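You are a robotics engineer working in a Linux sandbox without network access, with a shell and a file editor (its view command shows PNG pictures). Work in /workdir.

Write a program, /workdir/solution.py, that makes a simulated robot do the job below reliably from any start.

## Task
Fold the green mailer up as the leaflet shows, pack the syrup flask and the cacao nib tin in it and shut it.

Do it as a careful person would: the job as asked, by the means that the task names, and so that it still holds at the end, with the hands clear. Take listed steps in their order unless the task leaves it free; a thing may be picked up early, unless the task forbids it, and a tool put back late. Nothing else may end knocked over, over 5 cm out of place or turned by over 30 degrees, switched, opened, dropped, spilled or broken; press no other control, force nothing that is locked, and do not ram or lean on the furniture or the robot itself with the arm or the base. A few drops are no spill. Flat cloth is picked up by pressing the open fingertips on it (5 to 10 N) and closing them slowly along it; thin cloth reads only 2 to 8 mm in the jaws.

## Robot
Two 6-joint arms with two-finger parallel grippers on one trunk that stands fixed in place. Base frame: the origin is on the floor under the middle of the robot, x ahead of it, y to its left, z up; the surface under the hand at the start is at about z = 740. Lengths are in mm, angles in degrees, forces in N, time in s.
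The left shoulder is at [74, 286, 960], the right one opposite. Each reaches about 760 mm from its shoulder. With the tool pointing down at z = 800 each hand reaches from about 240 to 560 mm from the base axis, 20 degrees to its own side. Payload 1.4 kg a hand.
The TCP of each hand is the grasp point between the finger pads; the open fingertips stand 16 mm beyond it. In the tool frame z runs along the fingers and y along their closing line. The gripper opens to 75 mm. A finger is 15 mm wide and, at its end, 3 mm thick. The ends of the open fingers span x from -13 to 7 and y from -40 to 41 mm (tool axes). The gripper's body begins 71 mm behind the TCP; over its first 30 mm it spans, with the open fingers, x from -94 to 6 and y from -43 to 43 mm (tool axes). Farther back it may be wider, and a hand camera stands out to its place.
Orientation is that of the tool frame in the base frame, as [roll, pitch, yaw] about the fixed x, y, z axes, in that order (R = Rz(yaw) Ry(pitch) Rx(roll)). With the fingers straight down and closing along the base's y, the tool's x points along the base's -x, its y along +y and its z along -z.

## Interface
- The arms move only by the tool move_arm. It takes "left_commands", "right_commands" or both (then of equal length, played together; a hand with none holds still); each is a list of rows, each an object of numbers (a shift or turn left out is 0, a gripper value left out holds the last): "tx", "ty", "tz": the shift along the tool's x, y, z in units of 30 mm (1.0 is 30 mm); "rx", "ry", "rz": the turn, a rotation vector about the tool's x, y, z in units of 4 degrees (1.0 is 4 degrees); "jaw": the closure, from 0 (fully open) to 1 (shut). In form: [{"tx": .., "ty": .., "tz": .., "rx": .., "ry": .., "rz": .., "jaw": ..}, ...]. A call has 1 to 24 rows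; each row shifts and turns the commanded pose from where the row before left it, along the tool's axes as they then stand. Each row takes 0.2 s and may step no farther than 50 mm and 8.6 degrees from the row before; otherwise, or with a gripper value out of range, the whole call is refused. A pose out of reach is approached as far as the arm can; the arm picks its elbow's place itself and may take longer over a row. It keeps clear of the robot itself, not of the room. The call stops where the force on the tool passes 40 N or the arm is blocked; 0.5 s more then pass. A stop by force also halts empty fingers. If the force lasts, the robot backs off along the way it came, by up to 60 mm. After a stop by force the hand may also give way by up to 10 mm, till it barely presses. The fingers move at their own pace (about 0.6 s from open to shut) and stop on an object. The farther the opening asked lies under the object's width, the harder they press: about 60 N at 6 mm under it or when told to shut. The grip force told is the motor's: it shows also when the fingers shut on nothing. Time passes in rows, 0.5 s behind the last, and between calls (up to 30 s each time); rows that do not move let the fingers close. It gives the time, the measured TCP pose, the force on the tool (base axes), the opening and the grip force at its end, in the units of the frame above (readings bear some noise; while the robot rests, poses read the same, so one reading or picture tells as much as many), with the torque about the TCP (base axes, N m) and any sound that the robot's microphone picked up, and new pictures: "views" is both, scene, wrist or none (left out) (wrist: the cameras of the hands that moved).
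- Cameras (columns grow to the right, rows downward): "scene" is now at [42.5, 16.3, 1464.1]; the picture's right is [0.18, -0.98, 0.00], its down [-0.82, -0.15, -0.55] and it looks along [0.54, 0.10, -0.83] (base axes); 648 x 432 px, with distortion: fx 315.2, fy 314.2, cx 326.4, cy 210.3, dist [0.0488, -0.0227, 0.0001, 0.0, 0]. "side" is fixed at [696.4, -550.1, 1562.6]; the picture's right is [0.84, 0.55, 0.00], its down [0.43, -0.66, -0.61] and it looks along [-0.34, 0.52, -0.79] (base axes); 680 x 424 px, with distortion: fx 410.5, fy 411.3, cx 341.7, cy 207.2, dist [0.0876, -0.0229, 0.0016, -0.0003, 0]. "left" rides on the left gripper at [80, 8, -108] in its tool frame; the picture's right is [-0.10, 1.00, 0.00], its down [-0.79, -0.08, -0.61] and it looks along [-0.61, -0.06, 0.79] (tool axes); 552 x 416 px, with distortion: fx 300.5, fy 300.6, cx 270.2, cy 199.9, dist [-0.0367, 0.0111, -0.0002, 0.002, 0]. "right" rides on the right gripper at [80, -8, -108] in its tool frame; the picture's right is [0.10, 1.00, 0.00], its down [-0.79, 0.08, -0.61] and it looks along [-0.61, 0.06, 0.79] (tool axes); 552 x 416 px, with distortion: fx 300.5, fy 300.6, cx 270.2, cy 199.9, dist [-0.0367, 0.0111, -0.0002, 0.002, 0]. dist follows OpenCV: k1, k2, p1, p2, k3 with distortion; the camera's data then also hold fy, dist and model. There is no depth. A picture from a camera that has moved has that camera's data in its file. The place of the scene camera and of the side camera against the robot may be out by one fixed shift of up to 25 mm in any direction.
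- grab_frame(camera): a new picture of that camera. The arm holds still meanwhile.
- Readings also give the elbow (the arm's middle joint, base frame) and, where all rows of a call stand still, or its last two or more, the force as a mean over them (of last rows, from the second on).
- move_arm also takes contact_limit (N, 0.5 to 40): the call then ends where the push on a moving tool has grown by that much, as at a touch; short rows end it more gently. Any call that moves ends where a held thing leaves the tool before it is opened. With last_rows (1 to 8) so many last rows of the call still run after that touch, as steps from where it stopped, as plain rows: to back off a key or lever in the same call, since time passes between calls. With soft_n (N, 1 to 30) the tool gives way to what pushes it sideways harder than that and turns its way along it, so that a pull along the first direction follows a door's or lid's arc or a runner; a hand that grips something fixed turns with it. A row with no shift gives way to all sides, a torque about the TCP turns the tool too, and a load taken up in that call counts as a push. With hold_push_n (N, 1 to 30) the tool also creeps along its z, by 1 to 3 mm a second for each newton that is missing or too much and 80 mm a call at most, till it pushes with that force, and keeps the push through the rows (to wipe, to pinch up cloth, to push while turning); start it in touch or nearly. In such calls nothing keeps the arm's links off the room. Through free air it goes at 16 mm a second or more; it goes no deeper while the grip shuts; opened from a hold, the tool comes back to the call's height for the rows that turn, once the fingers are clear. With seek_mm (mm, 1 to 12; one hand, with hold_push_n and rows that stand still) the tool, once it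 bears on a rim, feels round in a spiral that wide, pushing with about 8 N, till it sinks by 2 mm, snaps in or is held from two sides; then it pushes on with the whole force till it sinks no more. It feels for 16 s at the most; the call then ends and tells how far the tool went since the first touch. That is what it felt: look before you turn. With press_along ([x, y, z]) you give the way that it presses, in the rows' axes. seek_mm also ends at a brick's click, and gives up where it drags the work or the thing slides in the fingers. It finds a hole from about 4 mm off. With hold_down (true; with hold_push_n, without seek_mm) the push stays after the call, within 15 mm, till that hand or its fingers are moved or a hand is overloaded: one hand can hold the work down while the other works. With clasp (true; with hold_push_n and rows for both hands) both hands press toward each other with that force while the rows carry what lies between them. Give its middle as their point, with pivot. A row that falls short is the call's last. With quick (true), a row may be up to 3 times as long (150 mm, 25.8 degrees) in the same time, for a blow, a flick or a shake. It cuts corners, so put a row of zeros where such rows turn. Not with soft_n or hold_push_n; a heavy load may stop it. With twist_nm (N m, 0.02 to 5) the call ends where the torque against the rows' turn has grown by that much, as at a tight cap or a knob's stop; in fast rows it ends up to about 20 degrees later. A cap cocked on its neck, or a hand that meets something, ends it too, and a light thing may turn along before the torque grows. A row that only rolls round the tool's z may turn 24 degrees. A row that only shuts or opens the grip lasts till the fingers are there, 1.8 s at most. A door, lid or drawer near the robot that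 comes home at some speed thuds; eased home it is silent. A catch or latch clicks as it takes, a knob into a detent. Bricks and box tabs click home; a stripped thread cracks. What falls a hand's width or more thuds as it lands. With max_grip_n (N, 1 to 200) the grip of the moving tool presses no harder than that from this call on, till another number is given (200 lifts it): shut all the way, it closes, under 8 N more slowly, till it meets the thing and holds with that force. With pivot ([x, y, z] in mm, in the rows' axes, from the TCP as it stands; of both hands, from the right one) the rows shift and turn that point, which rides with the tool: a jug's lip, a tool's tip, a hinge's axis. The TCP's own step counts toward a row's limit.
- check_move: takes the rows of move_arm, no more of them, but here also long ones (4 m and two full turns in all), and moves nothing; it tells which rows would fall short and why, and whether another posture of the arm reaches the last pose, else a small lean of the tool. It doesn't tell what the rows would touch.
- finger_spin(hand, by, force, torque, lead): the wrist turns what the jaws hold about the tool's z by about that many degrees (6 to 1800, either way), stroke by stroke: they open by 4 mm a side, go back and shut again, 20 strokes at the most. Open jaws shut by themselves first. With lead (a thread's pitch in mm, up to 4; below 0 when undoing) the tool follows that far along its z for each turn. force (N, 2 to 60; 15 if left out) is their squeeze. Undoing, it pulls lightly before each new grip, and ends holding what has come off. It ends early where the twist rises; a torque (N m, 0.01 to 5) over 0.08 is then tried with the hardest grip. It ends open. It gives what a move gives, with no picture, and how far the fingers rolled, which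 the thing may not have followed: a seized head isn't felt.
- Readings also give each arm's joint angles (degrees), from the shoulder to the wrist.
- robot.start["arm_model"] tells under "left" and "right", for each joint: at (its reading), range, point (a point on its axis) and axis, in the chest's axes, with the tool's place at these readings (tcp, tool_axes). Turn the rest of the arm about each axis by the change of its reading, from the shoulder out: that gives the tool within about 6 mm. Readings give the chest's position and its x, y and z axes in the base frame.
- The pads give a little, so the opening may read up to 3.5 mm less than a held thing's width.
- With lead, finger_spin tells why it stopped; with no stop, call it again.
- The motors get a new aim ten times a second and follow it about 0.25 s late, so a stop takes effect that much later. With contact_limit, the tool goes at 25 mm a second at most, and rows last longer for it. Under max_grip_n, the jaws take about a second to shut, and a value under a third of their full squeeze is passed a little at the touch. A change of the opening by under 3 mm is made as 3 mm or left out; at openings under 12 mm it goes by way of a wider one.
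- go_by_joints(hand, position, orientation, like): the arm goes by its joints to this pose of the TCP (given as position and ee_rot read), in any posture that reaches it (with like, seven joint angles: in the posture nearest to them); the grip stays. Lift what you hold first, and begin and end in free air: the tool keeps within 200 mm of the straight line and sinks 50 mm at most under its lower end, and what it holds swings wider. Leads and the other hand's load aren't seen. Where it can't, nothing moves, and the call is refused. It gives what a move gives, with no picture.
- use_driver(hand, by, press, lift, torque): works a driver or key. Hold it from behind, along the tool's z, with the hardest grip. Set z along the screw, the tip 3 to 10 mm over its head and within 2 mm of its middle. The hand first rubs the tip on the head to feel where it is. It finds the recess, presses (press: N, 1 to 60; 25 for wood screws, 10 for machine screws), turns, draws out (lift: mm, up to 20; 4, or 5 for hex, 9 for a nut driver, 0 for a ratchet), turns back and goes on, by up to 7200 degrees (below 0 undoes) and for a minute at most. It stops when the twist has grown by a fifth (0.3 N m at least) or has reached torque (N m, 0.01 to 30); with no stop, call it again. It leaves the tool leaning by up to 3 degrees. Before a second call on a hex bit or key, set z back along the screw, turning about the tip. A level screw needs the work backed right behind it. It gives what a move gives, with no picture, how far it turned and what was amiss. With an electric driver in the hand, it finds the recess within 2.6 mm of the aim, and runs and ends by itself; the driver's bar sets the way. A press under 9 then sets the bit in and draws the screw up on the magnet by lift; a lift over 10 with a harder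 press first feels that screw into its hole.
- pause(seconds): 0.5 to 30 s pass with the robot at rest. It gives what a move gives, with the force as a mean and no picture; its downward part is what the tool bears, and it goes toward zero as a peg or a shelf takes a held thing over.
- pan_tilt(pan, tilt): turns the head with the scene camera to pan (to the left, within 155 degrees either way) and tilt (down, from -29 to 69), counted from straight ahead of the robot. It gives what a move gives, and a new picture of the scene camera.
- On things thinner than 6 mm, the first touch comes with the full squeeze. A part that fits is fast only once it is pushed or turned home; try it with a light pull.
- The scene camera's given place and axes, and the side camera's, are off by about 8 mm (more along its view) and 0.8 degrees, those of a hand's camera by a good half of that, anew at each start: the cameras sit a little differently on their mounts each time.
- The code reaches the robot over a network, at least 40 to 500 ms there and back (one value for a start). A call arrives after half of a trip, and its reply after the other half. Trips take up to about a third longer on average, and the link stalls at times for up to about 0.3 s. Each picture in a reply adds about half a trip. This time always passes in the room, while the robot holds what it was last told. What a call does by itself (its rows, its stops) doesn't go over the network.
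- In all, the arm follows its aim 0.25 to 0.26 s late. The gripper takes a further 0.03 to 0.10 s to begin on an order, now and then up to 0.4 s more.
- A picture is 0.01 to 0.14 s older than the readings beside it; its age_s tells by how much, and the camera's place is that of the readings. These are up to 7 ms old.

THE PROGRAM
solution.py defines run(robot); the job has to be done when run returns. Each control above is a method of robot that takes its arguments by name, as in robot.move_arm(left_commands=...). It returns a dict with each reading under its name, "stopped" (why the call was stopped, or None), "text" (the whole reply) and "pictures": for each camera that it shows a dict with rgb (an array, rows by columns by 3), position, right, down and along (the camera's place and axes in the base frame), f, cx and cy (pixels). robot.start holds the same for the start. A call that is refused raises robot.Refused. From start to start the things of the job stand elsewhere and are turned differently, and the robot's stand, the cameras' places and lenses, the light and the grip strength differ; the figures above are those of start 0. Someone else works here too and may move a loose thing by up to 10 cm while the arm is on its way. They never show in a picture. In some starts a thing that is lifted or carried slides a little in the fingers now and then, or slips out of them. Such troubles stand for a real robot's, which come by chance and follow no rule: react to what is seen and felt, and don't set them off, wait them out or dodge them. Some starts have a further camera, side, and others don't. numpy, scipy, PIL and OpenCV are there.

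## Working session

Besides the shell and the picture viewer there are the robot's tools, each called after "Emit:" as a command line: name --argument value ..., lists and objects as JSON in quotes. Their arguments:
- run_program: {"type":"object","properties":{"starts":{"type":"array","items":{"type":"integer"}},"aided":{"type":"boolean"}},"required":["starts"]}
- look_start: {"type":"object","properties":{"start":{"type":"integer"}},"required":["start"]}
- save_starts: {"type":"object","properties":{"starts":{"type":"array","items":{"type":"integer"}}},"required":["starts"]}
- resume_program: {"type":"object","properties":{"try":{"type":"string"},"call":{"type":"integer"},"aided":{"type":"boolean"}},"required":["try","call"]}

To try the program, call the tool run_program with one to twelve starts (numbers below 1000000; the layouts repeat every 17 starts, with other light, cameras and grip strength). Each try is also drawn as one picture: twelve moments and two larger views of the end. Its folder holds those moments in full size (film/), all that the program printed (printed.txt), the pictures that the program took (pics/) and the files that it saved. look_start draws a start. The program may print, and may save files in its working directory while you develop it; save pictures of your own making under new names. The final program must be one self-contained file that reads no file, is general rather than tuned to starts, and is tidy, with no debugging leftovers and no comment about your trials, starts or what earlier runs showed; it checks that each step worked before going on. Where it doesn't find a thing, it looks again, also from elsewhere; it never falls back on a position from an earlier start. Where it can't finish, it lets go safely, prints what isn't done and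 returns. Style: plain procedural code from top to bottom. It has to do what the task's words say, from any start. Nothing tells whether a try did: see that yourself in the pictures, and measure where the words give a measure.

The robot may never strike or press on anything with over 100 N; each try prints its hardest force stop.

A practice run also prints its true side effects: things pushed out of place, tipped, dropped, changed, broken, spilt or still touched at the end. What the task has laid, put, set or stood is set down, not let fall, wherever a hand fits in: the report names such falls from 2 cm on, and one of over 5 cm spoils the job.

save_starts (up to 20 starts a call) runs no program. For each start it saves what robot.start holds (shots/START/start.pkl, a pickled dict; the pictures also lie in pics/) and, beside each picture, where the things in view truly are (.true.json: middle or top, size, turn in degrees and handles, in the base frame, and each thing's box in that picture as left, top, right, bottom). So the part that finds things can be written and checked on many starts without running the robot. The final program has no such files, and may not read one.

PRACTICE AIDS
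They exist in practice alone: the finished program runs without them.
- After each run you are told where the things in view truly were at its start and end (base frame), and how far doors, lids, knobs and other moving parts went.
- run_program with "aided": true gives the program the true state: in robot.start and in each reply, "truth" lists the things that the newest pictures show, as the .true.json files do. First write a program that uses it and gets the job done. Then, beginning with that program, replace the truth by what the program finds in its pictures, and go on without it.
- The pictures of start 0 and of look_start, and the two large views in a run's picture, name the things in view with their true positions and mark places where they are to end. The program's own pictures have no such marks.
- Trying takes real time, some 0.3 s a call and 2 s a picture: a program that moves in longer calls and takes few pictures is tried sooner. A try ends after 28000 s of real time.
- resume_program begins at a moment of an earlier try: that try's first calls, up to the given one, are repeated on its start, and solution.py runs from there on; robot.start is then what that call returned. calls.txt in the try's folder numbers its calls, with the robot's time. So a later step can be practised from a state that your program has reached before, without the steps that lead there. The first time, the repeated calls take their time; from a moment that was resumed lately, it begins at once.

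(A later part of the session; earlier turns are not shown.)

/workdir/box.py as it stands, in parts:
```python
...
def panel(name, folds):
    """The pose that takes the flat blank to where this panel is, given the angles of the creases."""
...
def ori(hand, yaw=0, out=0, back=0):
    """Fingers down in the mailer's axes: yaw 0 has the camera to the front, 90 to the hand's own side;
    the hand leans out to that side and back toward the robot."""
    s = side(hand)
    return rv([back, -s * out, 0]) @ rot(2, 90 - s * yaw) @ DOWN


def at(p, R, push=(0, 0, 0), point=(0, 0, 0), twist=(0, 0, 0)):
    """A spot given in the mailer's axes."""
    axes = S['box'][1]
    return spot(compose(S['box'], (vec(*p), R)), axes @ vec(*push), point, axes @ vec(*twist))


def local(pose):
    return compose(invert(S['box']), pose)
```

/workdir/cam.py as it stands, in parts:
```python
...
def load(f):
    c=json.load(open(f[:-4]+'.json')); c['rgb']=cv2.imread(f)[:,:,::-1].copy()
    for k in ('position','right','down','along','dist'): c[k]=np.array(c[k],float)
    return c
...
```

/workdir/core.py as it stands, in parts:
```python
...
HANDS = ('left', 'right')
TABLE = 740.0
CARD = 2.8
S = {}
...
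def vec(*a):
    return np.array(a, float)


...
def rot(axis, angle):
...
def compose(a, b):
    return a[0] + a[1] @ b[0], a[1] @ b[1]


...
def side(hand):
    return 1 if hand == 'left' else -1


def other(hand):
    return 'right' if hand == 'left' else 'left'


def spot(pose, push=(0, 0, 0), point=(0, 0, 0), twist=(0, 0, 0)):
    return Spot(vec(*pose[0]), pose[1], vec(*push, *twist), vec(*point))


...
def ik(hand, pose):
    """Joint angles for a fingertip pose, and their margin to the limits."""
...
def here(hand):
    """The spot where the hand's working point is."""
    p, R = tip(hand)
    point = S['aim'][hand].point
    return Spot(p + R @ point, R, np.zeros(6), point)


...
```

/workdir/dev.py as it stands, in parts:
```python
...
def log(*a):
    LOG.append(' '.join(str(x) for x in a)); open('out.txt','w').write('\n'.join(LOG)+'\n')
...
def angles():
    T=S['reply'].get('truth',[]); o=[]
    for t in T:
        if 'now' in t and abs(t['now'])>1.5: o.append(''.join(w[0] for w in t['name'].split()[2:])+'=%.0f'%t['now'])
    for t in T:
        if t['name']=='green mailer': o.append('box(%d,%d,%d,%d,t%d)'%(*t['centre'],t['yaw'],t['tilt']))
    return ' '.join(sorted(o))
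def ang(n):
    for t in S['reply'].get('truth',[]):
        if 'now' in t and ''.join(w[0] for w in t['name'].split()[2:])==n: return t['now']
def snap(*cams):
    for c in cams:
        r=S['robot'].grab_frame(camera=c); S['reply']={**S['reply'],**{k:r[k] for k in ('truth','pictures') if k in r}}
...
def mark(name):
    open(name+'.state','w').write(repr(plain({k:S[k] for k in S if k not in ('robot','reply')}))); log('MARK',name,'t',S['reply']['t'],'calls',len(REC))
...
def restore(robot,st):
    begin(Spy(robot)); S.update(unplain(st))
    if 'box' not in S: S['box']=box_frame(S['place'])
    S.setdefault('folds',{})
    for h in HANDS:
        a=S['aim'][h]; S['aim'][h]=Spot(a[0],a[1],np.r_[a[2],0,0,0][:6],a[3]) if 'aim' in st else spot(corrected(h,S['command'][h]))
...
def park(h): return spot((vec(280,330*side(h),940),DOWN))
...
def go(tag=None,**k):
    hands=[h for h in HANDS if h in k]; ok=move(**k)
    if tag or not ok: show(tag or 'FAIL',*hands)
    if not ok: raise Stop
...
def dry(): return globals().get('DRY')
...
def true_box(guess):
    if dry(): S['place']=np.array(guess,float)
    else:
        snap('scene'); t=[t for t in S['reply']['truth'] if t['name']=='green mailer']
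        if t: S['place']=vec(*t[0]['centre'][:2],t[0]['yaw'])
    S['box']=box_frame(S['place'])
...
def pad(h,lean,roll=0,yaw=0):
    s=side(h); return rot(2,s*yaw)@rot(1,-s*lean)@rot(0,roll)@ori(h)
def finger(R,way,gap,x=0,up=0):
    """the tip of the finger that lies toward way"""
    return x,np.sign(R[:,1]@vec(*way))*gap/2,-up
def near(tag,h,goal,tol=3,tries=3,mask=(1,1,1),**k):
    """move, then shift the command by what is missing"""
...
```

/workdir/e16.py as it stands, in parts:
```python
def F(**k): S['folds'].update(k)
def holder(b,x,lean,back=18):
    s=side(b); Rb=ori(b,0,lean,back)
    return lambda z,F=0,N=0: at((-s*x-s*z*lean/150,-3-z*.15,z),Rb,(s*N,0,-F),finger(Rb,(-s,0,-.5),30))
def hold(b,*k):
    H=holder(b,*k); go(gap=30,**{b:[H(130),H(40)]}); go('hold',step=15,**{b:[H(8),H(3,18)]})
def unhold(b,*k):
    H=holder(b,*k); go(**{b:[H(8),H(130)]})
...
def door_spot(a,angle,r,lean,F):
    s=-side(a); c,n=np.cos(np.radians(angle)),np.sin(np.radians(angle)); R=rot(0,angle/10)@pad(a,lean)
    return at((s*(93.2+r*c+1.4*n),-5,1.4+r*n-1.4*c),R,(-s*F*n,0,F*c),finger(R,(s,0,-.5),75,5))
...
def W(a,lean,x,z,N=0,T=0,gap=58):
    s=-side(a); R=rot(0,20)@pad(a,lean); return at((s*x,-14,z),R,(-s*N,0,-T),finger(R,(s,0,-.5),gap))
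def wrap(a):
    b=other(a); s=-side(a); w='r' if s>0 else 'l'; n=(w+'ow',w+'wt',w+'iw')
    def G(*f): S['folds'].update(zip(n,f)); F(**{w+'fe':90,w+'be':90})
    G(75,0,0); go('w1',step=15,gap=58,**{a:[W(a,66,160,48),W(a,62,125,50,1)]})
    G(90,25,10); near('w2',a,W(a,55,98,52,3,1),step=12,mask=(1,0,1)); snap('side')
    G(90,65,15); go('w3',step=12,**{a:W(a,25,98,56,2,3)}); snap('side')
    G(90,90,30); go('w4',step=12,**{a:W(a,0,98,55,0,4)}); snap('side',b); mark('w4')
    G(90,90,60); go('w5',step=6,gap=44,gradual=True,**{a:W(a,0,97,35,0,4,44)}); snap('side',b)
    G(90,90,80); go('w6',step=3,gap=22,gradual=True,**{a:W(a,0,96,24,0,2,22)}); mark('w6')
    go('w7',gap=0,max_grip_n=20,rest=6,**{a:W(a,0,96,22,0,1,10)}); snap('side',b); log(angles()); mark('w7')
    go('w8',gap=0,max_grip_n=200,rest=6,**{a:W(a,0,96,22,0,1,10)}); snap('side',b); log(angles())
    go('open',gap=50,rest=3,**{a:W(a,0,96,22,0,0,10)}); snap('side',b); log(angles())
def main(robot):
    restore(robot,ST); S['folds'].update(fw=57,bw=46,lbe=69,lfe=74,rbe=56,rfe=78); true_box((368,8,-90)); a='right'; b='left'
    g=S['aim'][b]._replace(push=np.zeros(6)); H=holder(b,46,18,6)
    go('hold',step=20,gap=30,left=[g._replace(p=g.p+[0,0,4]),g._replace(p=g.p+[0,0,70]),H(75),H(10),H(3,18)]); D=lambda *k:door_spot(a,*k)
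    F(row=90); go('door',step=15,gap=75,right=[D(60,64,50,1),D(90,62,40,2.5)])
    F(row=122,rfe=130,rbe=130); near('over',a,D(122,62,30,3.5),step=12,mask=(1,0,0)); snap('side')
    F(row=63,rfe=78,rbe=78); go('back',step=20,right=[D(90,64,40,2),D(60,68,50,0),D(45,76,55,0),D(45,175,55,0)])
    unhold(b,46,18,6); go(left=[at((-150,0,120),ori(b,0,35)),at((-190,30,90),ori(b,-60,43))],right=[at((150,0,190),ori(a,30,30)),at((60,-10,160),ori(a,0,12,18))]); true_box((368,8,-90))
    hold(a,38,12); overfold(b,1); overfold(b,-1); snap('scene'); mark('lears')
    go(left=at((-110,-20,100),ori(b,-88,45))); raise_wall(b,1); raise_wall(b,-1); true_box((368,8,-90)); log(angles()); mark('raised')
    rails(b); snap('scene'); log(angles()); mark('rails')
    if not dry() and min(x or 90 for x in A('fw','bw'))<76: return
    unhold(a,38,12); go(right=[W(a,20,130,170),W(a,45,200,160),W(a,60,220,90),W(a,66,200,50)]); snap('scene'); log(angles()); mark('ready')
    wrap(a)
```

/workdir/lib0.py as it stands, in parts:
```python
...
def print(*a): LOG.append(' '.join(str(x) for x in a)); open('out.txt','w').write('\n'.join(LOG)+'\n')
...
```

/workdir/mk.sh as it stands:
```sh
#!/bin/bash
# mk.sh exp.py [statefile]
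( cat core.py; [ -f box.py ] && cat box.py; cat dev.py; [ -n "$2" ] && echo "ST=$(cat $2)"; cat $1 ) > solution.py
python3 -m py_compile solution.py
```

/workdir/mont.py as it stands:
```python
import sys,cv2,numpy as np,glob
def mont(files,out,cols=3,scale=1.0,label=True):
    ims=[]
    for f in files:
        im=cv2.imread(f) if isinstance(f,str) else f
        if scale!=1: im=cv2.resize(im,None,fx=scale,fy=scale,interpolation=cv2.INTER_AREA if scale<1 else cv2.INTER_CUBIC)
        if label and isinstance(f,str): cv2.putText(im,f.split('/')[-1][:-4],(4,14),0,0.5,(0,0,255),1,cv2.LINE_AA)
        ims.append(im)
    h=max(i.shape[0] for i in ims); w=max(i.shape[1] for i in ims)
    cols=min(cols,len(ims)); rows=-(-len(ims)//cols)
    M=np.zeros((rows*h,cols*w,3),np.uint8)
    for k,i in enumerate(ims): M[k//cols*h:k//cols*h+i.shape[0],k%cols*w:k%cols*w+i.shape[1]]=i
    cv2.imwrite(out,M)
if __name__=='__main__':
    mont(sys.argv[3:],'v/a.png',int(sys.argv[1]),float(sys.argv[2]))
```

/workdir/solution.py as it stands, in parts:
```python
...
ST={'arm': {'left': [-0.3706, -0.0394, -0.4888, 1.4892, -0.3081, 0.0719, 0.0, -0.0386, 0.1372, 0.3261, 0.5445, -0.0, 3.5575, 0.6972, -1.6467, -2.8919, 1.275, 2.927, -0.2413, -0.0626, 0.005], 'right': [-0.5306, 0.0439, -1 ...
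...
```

View /workdir/v/a.png

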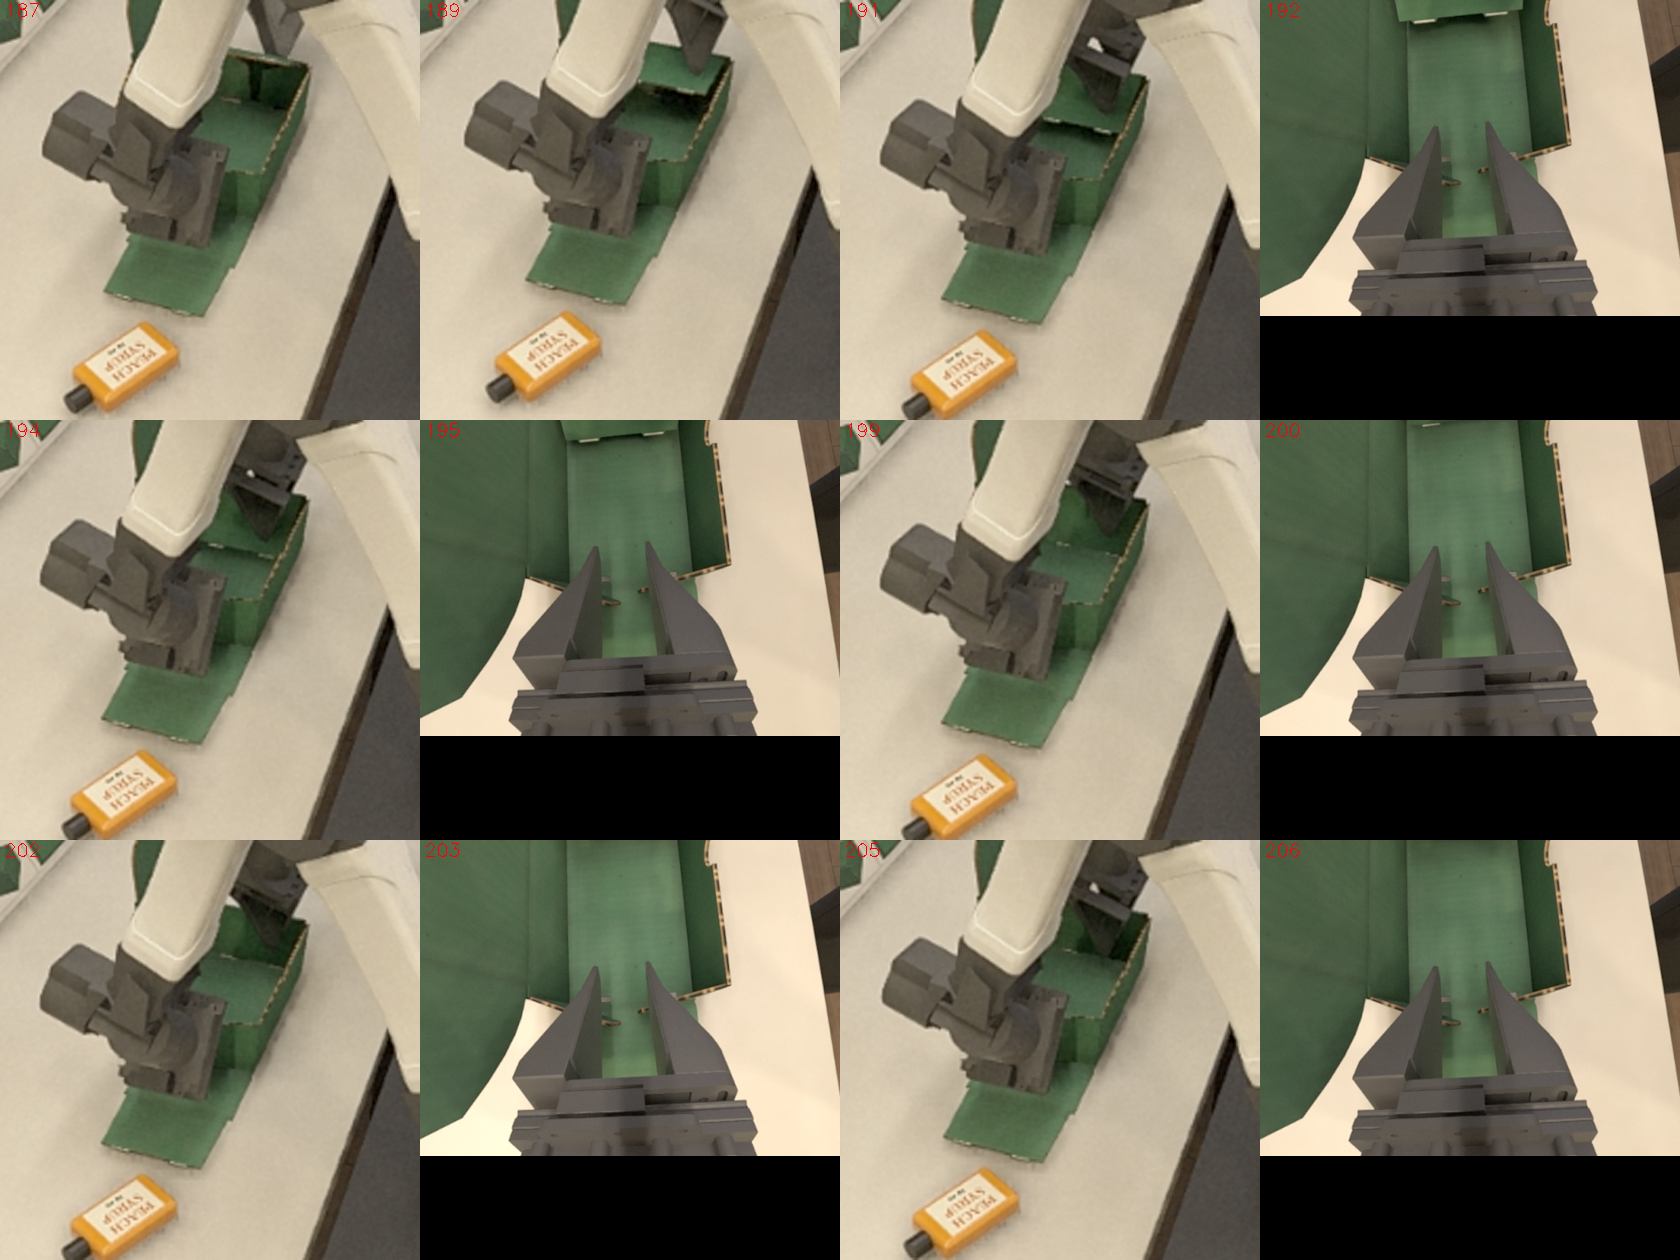

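```bash
cd /workdir; python3 - <<'E'
import pickle,glob
R=pickle.load(open('runs/037_start1/rec.pkl','rb'))
o=R[61][3]; print(o['text']); print(list(o))
for t in R[-1][3]['truth']:
    if 'right' in t['name'] or t['name']=='green mailer': print(t)
for f in glob.glob('runs/*/rec.pkl'):
    try: Q=pickle.load(open(f,'rb'))
    except Exception as e: continue
    for q in Q:
        tx=q[-1].get('text','') if isinstance(q[-1],dict) else ''
        if any(w in tx for w in ('click','thud','sound','heard')): print(f,[l for l in tx.split('\n') if any(w in l for w in ('click','thud','sound','heard'))])
E
```

```text
t: 299.5
left_position: [365.6, 91.9, 811.5]
left_ee_rot: [-179.0, -44.2, -90.3]
left_ft_force: [-1.0, 2.4, 18.1]
left_mean force: [-1.13, 2.38, 17.27]
left_ft_torque: [0.31, -0.06, 0.07]
left_opening: 29.7
left_grasp_force: 0.1
left_joint angles: [11.3, 31.6, 0.0, 129.6, 7.0, 47.1, 106.1]
left_elbow: [215.1, 269.0, 1185.0]
right_position: [341.1, -71.4, 785.9]
right_ee_rot: [176.1, 21.4, 177.8]
right_ft_force: [-0.1, 0.6, 7.8]
right_mean force: [-2.18, -2.05, 8.07]
right_ft_torque: [-0.41, 0.37, -0.1]
right_opening: 8.2
right_grasp_force: 59.9
right_joint angles: [39.9, 25.2, 0.0, 121.6, 14.4, 101.2, 39.5]
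right_elbow: [162.1, -215.0, 1199.1]
right joints allow a turn about the tool's z of: [80.0, -160.0]
chest position: [-0.4, -0.1, 960.0]
chest axes: [[1.0, 0.0, 0.0003], [0.0, 1.0, 0.0], [-0.0003, 0.0, 1.0]]
head pan, tilt: [-0.4, 63.8]
['stopped', 'text', 't', 'left_position', 'left_ee_rot', 'left_ft_force', 'left_mean force', 'left_ft_torque', 'left_opening', 'left_grasp_force', 'left_joint angles', 'left_elbow', 'right_position', 'right_ee_rot', 'right_ft_force', 'right_mean force', 'right_ft_torque', 'right_opening', 'right_grasp_force', 'right_joint angles', 'right_elbow', "right joints allow a turn about the tool's z of", 'chest position', 'chest axes', 'head pan, tilt', 'truth']
{'name': 'green mailer', 'centre': [368.0, 8.0, 742.0], 'size': [186.0, 113.0, 3.0], 'yaw': -90.0, 'tilt': 0, 'foot_top_z': [740.0, 743.0]}
{'name': 'green mailer right front ear', 'centre': [335.0, -82.0, 777.0], 'handles': [[354.0, -83.0, 774.0]], 'moves': 'turns', 'axis': [-0.08, 0.0, 1.0], 'pivot': [309.0, -82.0, 777.0], 'now': 89.5, 'shut_open': [90.0, 0.0]}
{'name': 'green mailer right outer wall', 'centre': [369.0, -86.0, 776.0], 'moves': 'turns', 'axis': [-1.0, 0.0, 0.0], 'pivot': [369.0, -86.0, 742.0], 'now': 89.9, 'shut_open': [90.0, 0.0]}
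{'name': 'green mailer right inner wall', 'centre': [369.0, -78.0, 779.0], 'handles': [[369.0, -78.0, 753.0]], 'moves': 'turns', 'axis': [-1.0, 0.0, 0.0], 'pivot': [369.0, -79.0, 813.0], 'now': 109.3, 'shut_open': [90.0, 0.0]}
{'name': 'green mailer right wall top', 'centre': [369.0, -82.0, 812.0], 'moves': 'turns', 'axis': [-1.0, 0.0, 0.0], 'pivot': [369.0, -86.0, 811.0], 'now': 69.4, 'shut_open': [90.0, 0.0]}
{'name': 'green mailer right back ear', 'centre': [402.0, -82.0, 776.0], 'handles': [[383.0, -82.0, 774.0]], 'moves': 'turns', 'axis': [-0.07, 0.0, -1.0], 'pivot': [428.0, -82.0, 777.0], 'now': 89.5, 'shut_open': [90.0, 0.0]}
```

View /workdir/runs/037_start1/film.png

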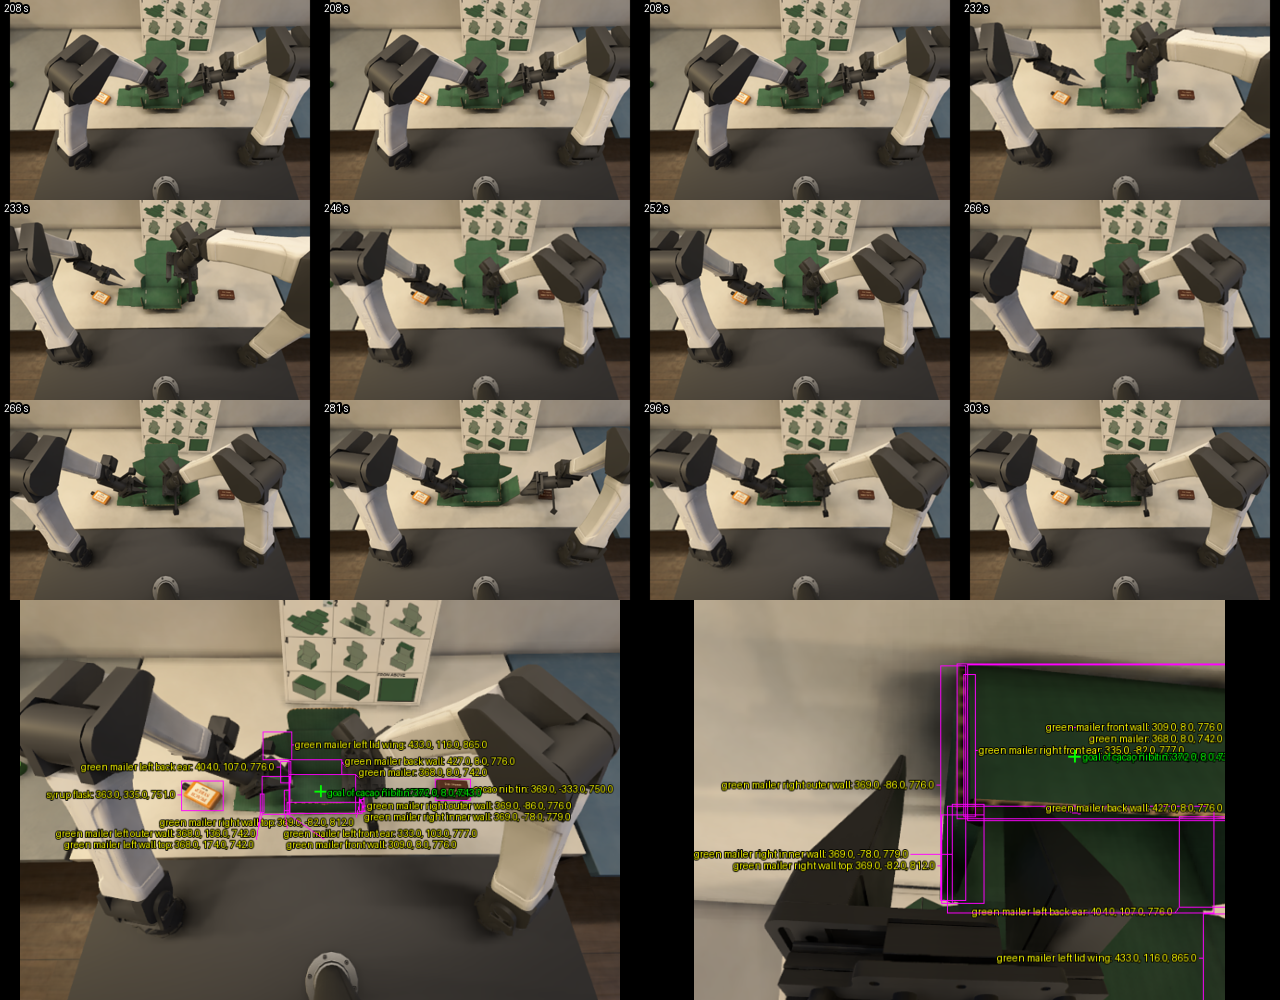

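```bash
cd /workdir
python3 - <<'E'
s=open('e16.py').read(); s=s[:s.index('def main')]
s=s.replace("def holder(b,x,lean,back=18):","def holder(b,x,lean,back=18,gap=30):").replace("finger(Rb,(-s,0,-.5),30))","finger(Rb,(-s,0,-.5),gap))")
s=s.replace("H=holder(b,*k); go(gap=30,","H=holder(b,*k); go(gap=k[3] if len(k)>3 else 30,")
i=s.index("def wrap(a)"); s=s[:i]
open('steps.py','w').write(s)
E
cat > e17.py <<'E'
def sounds(): return [l for l in S['reply']['text'].split('\n') if not l.startswith(('t:','left','right','chest','head'))]
def seat(a,F_=24):
    s=-side(a); R=ori(a,-86,47); P=lambda z,F=0: at((s*66,-3,z),R,(0,0,-F),(-5,0,0))
    go(gap=0,**{a:[P(100)]}); go('seat',step=8,rest=1,**{a:[P(78),P(72,F_)]}); go('seated',**{a:[P(76),P(100)]})
def scoop(a):
    s=-side(a); gap=40
    def P(R,x,z,N=0,T=0,gap=40): return at((s*x,-5,z),R,(-s*N,0,T),finger(R,(s,0,-.5),gap,5))
    R1=pad(a,12,5,10); R2=pad(a,30,5,10); R3=pad(a,55,5,10)
    go(gap=gap,**{a:[at((s*200,0,90),ori(a,-60,35)),P(R1,245,60)]})
    go('down',step=20,**{a:[P(R1,243,14),P(R1,243,0,0,-2.5)]}); z0=local(here(a))[0][2]
    go('lift',step=4,**{a:[P(R1,236,z0,2,-2.5),P(R1,236,z0,3.5,-2.5),P(R1,236,z0,3,0),P(R1,235,z0+16,3,1)]})
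    go('off',step=12,**{a:[P(R1,235,z0+16),P(R1,250,z0+18),P(R2,246,z0+10),P(R2,244,z0+1,0,-2.5)]})
    go('scoop',step=6,**{a:[P(R2,236,z0+1,3.5,-2.5),P(R3,235,z0+2,3.5,-2),P(R3,215,z0+2,2.5,-1)]})
def wrap(a):
    b=other(a); s=-side(a); w='r' if s>0 else 'l'; n=(w+'ow',w+'wt',w+'iw')
    def G(*f): S['folds'].update(zip(n,f)); F(**{w+'fe':90,w+'be':90})
    G(85,0,0); go('w1',step=15,gap=58,gradual=True,**{a:[W(a,66,170,40),W(a,62,125,50,1)]})
    G(90,45,10); near('w2',a,W(a,52,99,54,2.5,1.5),step=12,mask=(1,0,1))
    G(90,97,25); go('w4',step=12,**{a:[W(a,25,98,56,2,3),W(a,0,98,55,0,4)]}); snap('side')
    G(90,90,78); go('w6',step=5,gap=22,gradual=True,**{a:[W(a,0,97,35,0,4,44),W(a,0,96,24,0,2,22)]})
    G(90,90,90); go('w8',gap=0,max_grip_n=200,rest=4,**{a:W(a,0,96,22,0,1,10)})
    go('open',gap=40,rest=1,**{a:W(a,0,96,22,0,0,10)}); go(**{a:W(a,0,110,100,0,0,40)}); snap('scene'); log(angles())
def thing(name,guess):
    if dry(): return guess
    snap('scene'); t=[t for t in S['reply']['truth'] if t['name']==name]
    return (*t[0]['centre'][:2],t[0]['yaw']) if t else guess
def pack(a,name,guess,floor):
    x,y,yaw=thing(name,guess); s=-side(a); lean=20
    R=max([rot(2,yaw+k+90*s)@rot(2,-90)@rot(2,90)@ori(a,90,lean) for k in (90,270)],key=lambda R:ik(a,(vec(x,y,750),R))[1])
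    P=lambda z,F=0: spot((vec(x,y,TABLE+z),R),(0,0,-F)); log(name,R[:,1],yaw)
    go(gap=75,**{a:[P(110),P(40)]}); near('at',a,P(6),step=15,tol=2); g=S['aim'][a]
    go('grip',gap=0,max_grip_n=25,rest=5,**{a:g}); z=here(a).p[2]-TABLE
    Q=lambda h,F=0: at((0,2,z+floor+h),ori(a,90,lean),(0,0,-F))
    go('carry',**{a:[P(100),Q(100-floor)]}); near('over',a,Q(20),tol=2,step=20); snap('side',a)
    bias=S['aim'][a].p-Q(20).p; g=Q(-1,2); g=g._replace(p=g.p+bias)
    go('down',step=8,**{a:g}); go('let',gap=64,rest=3,**{a:g._replace(push=np.zeros(6))})
    go('up',**{a:[Q(100-floor),at((s*170,-20,150),ori(a,90,35))]}); snap('scene'); log([(t['name'],t['centre'],t['yaw']) for t in S['reply'].get('truth',[]) if t['name']==name])
def both(f): return {h:f(h) for h in HANDS}
def wings():
    B=86
    def P(h,w,L=36,lean=52):
        s=-side(h); n=('r' if s>0 else 'l')+'lw'; up=L-36
        G=(vec(s*(82+L),125.6+58+up*.7,CARD/2),rot(0,-90)@ori(h,90,lean))
        p,R=compose(panel(n,{'bw':B,n:w}),G); return at(p,R)
    go(gap=50,**both(lambda h:P(h,0,90))); go('wing',step=20,**both(lambda h:P(h,0))); snap('side')
    go('pinch',gap=0,max_grip_n=200,rest=2,**both(lambda h:P(h,0)))
    F(rlw=100,llw=100); go('turn',step=15,**both(lambda h:[P(h,w) for w in (25,50,75,100)])); snap('side','scene'); log(angles())
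    F(rlw=52,llw=52); go('back',step=15,**both(lambda h:[P(h,w) for w in (75,52)]))
    go('open',gap=30,rest=1,**both(lambda h:P(h,52))); go(**both(lambda h:P(h,52,85))); snap('scene'); log(angles()); mark('wings1')
    def Q(h,x,gap,N=0,front=36):
        s=-side(h); R=rot(0,-90)@ori(h,90,70); p,R=compose(panel('l',{'bw':B}),(vec(s*x,125.6+55,front),R))
        return at(p,R,(-s*N,0,0),finger(R,(0,-1,0),gap))
    go(gap=54,**both(lambda h:Q(h,160,54))); go('in',step=15,**both(lambda h:Q(h,120,54)))
    F(rlw=128,llw=128); go('push',step=12,**both(lambda h:[Q(h,85,54,2.5),Q(h,55,54,2.5)])); snap('side')
    F(rlw=172,llw=172); go('squeeze',step=4,gap=7,gradual=True,rest=2,**both(lambda h:Q(h,55,7,0,7))); snap('side','scene'); log(angles())
    F(rlw=93,llw=93); go('open',step=8,gap=54,gradual=True,**both(lambda h:Q(h,62,54))); go(**both(lambda h:Q(h,150,54))); snap('scene'); log(angles()); mark('wings2')
def lid(a):
    b=other(a); s=-side(a); B=86
    R=ori(b,-86,47); H=lambda z,F=0: at((-s*86,-12,z),ori(b,-86,42),(0,0,-F),(-5,0,0))
    def P(l,t,x=60,D=0,M=0):
        f=dict(bw=B,l=l,tf=t); F(**f); G=(vec(s*x,235.3+30+(x-60)*.25,CARD/2),rot(0,-90)@ori(a,-90,76))
        p,R=compose(panel('tf',f),G); return at(p,R,-D*panel('l',f)[1][:,1],twist=(M,0,0))
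    go(gap=50,**{a:[P(0,0,150)]}); go('tuck',step=20,**{a:P(0,0)}); go('pinch',gap=0,rest=2,**{a:P(0,0)}); snap('side')
    go('fold',step=15,**{a:[P(10,30,D=2.5,M=300),P(22,65,D=2.5,M=340),P(35,100,D=2.5,M=340)]}); snap('side','scene'); log(angles())
    near('above',a,P(58,108,D=2,M=340),step=12,tol=3); snap('side','scene',b); log(angles()); mark('above')
    near('in',a,P(77,107,D=2,M=340),step=8,tol=3); snap('side','scene',b); log(angles()); mark('in')
    g=S['aim'][a]._replace(push=np.zeros(6)); go('open',gap=12,rest=2,**{a:g}); go('out',**{a:g._replace(p=g.p-60*g.R[:,2])}); snap('side','scene'); log(angles()); mark('out')
    T=lambda z,F=0: at((s*10,-28,z),ori(a,60,15),(0,0,-F))
    go(gap=0,**{a:[at((s*120,-30,170),ori(a,30,40)),T(140)]}); F(l=92,tf=90); go('press',step=10,**{a:[T(95),T(74,6),T(70,18)]}); snap('side'); go('off',**{a:[T(76),T(130)]})
def main(robot):
    restore(robot,ST); S['folds'].update(fw=86,bw=86,rwt=90,riw=90); a='right'; b='left'; true_box((368,8,-90))
    go(right=W(a,0,112,105,0,0,50)); seat(a); snap('scene',b); log(angles()); mark('seated')
    go(right=at((60,-10,150),ori(a,0,12,18))); hold(a,32,10,18,0)
    R=ori(b,-90,47); P=lambda x,z,F=0,N=0: at((-x,0,z),R,(N,0,-F),(-5,0,0))
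    go('ears in',step=6,left=[P(72,62,6,2),P(56,64,4,2)]); go('free',left=[P(60,95)]); snap('scene',b); log(angles())
    F(lbe=80,lfe=84); scoop(b); D=lambda *k:door_spot(b,*k)
    go('raise',step=12,gap=75,gradual=True,left=D(20,85,60,1))
    F(low=60,lbe=88,lfe=88); go('raise',step=12,left=[D(35,72,60,2),D(60,64,55,2.5)])
    F(low=88); go('raise',step=12,left=[D(88,60,48,2.5)]); snap('side')
    F(low=44); go('back',step=20,left=[D(60,66,55,1),D(40,76,60,0),D(35,170,60,0)]); go(gap=20,left=W(b,66,235,32,gap=20)); snap('scene'); log(angles()); mark('ldoor')
    wrap(b); seat(b); unhold(a,32,10,18,0); go(right=park(a),left=park(b)); true_box((368,8,-90)); snap('side'); log(angles()); mark('box')
    if not dry() and (ang('liw') or 90)<70: return
    pack(b,'syrup flask',(363,335,62),CARD); pack(a,'cacao nib tin',(369,-333,85),CARD+22); true_box((368,8,-90)); mark('packed')
    wings(); true_box((368,8,-90)); go(left=at((-220,0,150),ori(b,30,40))); lid(a)
    go(right=park(a),left=park(b)); snap('side','scene'); log(angles())
E
cat steps.py e17.py > x.py; ./mk.sh x.py runs/037_start1/w7.state; Z=1100 python3 dry.py 2>&1 | cut -c1-200 | grep -v '^    *$' | awk '/^    \^/{printf "   %s", $0; next} /^   /{next} {printf "\n%s", $0}'
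```

```text
1 t1 r 3 | plate 38.6 cam  r 0 | boxl 6.4 f+1.1 lfe 2
2 t5 r 15 | ik 9 r [ 15  23 130   6  44 109] 14 | boxl 6.4 f+1.1 lfe 0 | boxr -5.8 body tf 2
3 t9 r 14 | ik 9 r [ 15  26 131   2  44 109] 1 | boxl 6.4 f+1.1 lfe 1 | boxr 0.3 f-1.1 rwt 13       ^ seat
4 t11 r 6 | ik 9 r [ 15  33 136   8  61 109] 0 | boxl 6.4 f+1.1 lfe 0 | boxr 1.1 f-1.1 rwt 0       ^ seated
5 t15 r 15 | boxl 6.4 f+1.1 lfe 0 | boxr 0.9 body tf 10
6 t16 r 4 | boxl 6.4 f+1.1 lfe 0 | boxr 8.2 f-1.4 l 3
7 t19 r 11 | plate 9.7 cam  r 10 | boxl 6.4 f+1.1 lfe 0 | boxr -0.2 body rwt 10       ^ hold
8 t21 l 7 | ik 8 l [ 14  32 129   3  47 110] 6 | boxl 6.4 f+1.1 lfe 0 | boxr -0.2 body rwt 0       ^ ears in
9 t23 l 2 | ik 8 l [ 14  29 129   7  46 109] 0 | boxr -0.2 body rwt 0       ^ free
10 t26 l 14 | boxr -0.2 body rwt 13
11 t28 l 4 | boxr -0.2 body rwt 0       ^ down
12 t30 l 9 | boxr -0.2 body rwt 0       ^ lift
13 t33 l 8 | boxr -0.2 body rwt 1       ^ off
14 t36 l 10 | boxl 6.1 f+1.1 liw 9 | boxr -0.2 body rwt 1       ^ scoop
15 t37 l 5 | table 2.4 f+1.1 l 0 | boxl -0.4 f+1.1 liw 0 | boxr -0.2 body rwt 0       ^ raise
16 t39 l 6 | boxl 5.5 f-1.3 llw 5 | boxr -0.2 body rwt 5       ^ raise
17 t41 l 3 | boxl -2.9 body llw 2 | boxr -0.2 body rwt 2       ^ raise
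18 t44 l 10 | boxr -0.2 body rwt 9       ^ back
19 t45 l 3 | boxr -0.2 body rwt 0
20 t48 l 10 | boxl 7.9 f-1.1 liw 9 | boxr -0.2 body rwt 9       ^ w1
21 t49 l 3 | boxl 14.1 f+1.4 llw 2 | boxr -0.2 body rwt 2
22 t52 l 8 | hands 1.8 j5 j5 7 | cmd 14.7 f-1.4 j5 7 | plate 38.5 cam  l 5 | boxl 3.6 f+1.1 low 7 | boxr -0.2 body rwt 7       ^ w4
23 t54 l 8 | hands -4.6 j5 j5 3 | cmd 23.6 body j5 1 | plate 38.6 cam  l 3 | boxl 1.4 f+1.1 low 7 | boxr -0.2 body rwt 7       ^ w6
24 t56 l 5 | hands 7.8 j5 j5 0 | boxl -5.9 f-1.1 liw 4 | boxr -0.2 body rwt 4       ^ w8
25 t57 l 2 | hands 7.8 j5 j5 0 | boxl 14.1 f-1.2 liw 0 | boxr -0.2 body rwt 0       ^ open
26 t58 l 3 | hands 15.9 j5 j5 0 | boxl 14.4 f-1.1 liw 0 | boxr -0.2 body rwt 0
27 t62 l 15 | hands 36.7 body j5 0 | boxl -3.5 body tf 2 | boxr -0.2 body rwt 0
28 t66 l 13 | boxl 0.3 f+1.1 lwt 12 | boxr -0.2 body rwt 0       ^ seat
29 t67 l 5 | boxl 1.3 f+1.1 lwt 0 | boxr -0.2 body rwt 0       ^ seated
30 t70 r 8 | plate 30.9 cam  r 1 | boxr 0.6 f-1.3 l 1
31 t73 lr 14
32 t77 l 13
33 t78 l 3
34 t80 l 6       ^ grip
35 t86 l 24 | boxl -3.7 body tf 19
36 t87 l 1       ^ carry
37 t88 l 4 | boxl -16.2 j5 tf 3
38 t90 l 3 | boxl -17.7 j5 tf 2       ^ down
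39 t91 l 4 | boxl -17.7 j5 tf 0       ^ let
40 t94 l 9 | boxl -15.4 j5 tf 0       ^ up
41 t98 r 17
42 t100 r 3
43 t102 r 6       ^ grip
44 t107 r 24 | ik -56 r [ 16  23 104  68  92 173] 11 | boxr 2.8 body tf 23
45 t109 r 5 | boxr 4.6 body tf 0       ^ carry
46 t110 r 3 | boxr -11.0 j5 tf 2
47 t112 r 3 | boxr -14.6 j5 tf 2       ^ down
48 t113 r 4 | boxr -14.6 j5 tf 0       ^ let
49 t116 r 9 | boxr -8.0 j5 tf 0       ^ up
50 t117 lr 3
51 t119 lr 4       ^ wing
52 t120 lr 3 | boxl -1.4 f+1.1 llw 0 | boxr -1.4 f+1.1 rlw 0       ^ pinch
53 t124 lr 16 | hands -35.0 j5 j5 15 | cmd -38.9 j5 j5 15 | boxl -1.4 f+1.1 llw 15 | boxr -1.4 f+1.1 rlw 15       ^ turn
54 t127 lr 8 | hands 34.4 j5 j5 1 | cmd 29.6 j5 j5 1 | boxl -1.4 f-1.1 llw 7 | boxr -1.4 f+1.1 rlw 7       ^ back
55 t128 lr 2 | boxl 13.6 f-1.1 llw 0 | boxr 13.6 f+1.1 rlw 0       ^ open
56 t129 lr 2
57 t132 lr 8
58 t133 lr 3 | boxl 12.6 f-1.1 llw 2 | boxr 12.6 f+1.1 rlw 2       ^ in
59 t135 lr 6 | boxl 7.2 f-1.1 llw 5 | boxr 7.2 f+1.1 rlw 5       ^ push
60 t138 lr 10 | boxl 0.0 f+1.1 llw 9 | boxr 0.0 f-1.1 rlw 9       ^ squeeze
61 t139 lr 4 | boxl -8.6 f-1.1 llw 3 | boxr -8.6 f+1.1 rlw 3       ^ open
62 t141 lr 3
63 t144 l 10
64 t149 r 24
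65 t150 r 2
66 t152 r 5 | ik -8 r [  9  29 117   0  15 126] 4       ^ tuck
67 t154 r 3 | ik -8 r [  9  29 117   0  15 126] 0 | boxr 0.3 f+1.1 tf 0       ^ pinch
68 t158 r 20 | ik -48 r [  12   55  144 -136   24   69] 19 | boxr 0.3 f-1.1 tf 19       ^ fold
69 t160 r 5 | ik -73 r [  13   71  137 -161   22   54] 4 | table -29.4 cam r 4 | boxr 0.3 f+1.1 tf 4
70 t162 r 5 | ik -85 r [  13   80  129 -172   19   44] 4 | table -63.1 cam r 4 | boxr -9.9 f-1.1 riw 4
71 t163 r 3 | ik -84 r [  13   81  130 -171   19   47] 0 | table -63.1 cam r 0 | boxr -9.9 f-1.1 riw 0       ^ open
72 t165 r 2 | ik -98 r [   7   84  124 -186   15   65] 0 | table -77.6 cam r 1 | boxr 12.5 f+1.1 row 0       ^ out
73 t169 r 18 | ik -75 r [   1   71  143 -162    6   46] 1 | table -40.4 cam r 1
74 t172 r 12 | boxr 12.5 f-1.1 l 11       ^ press
75 t174 r 5 | boxr 14.5 f-1.1 l 0       ^ off
76 t177 lr 11
```

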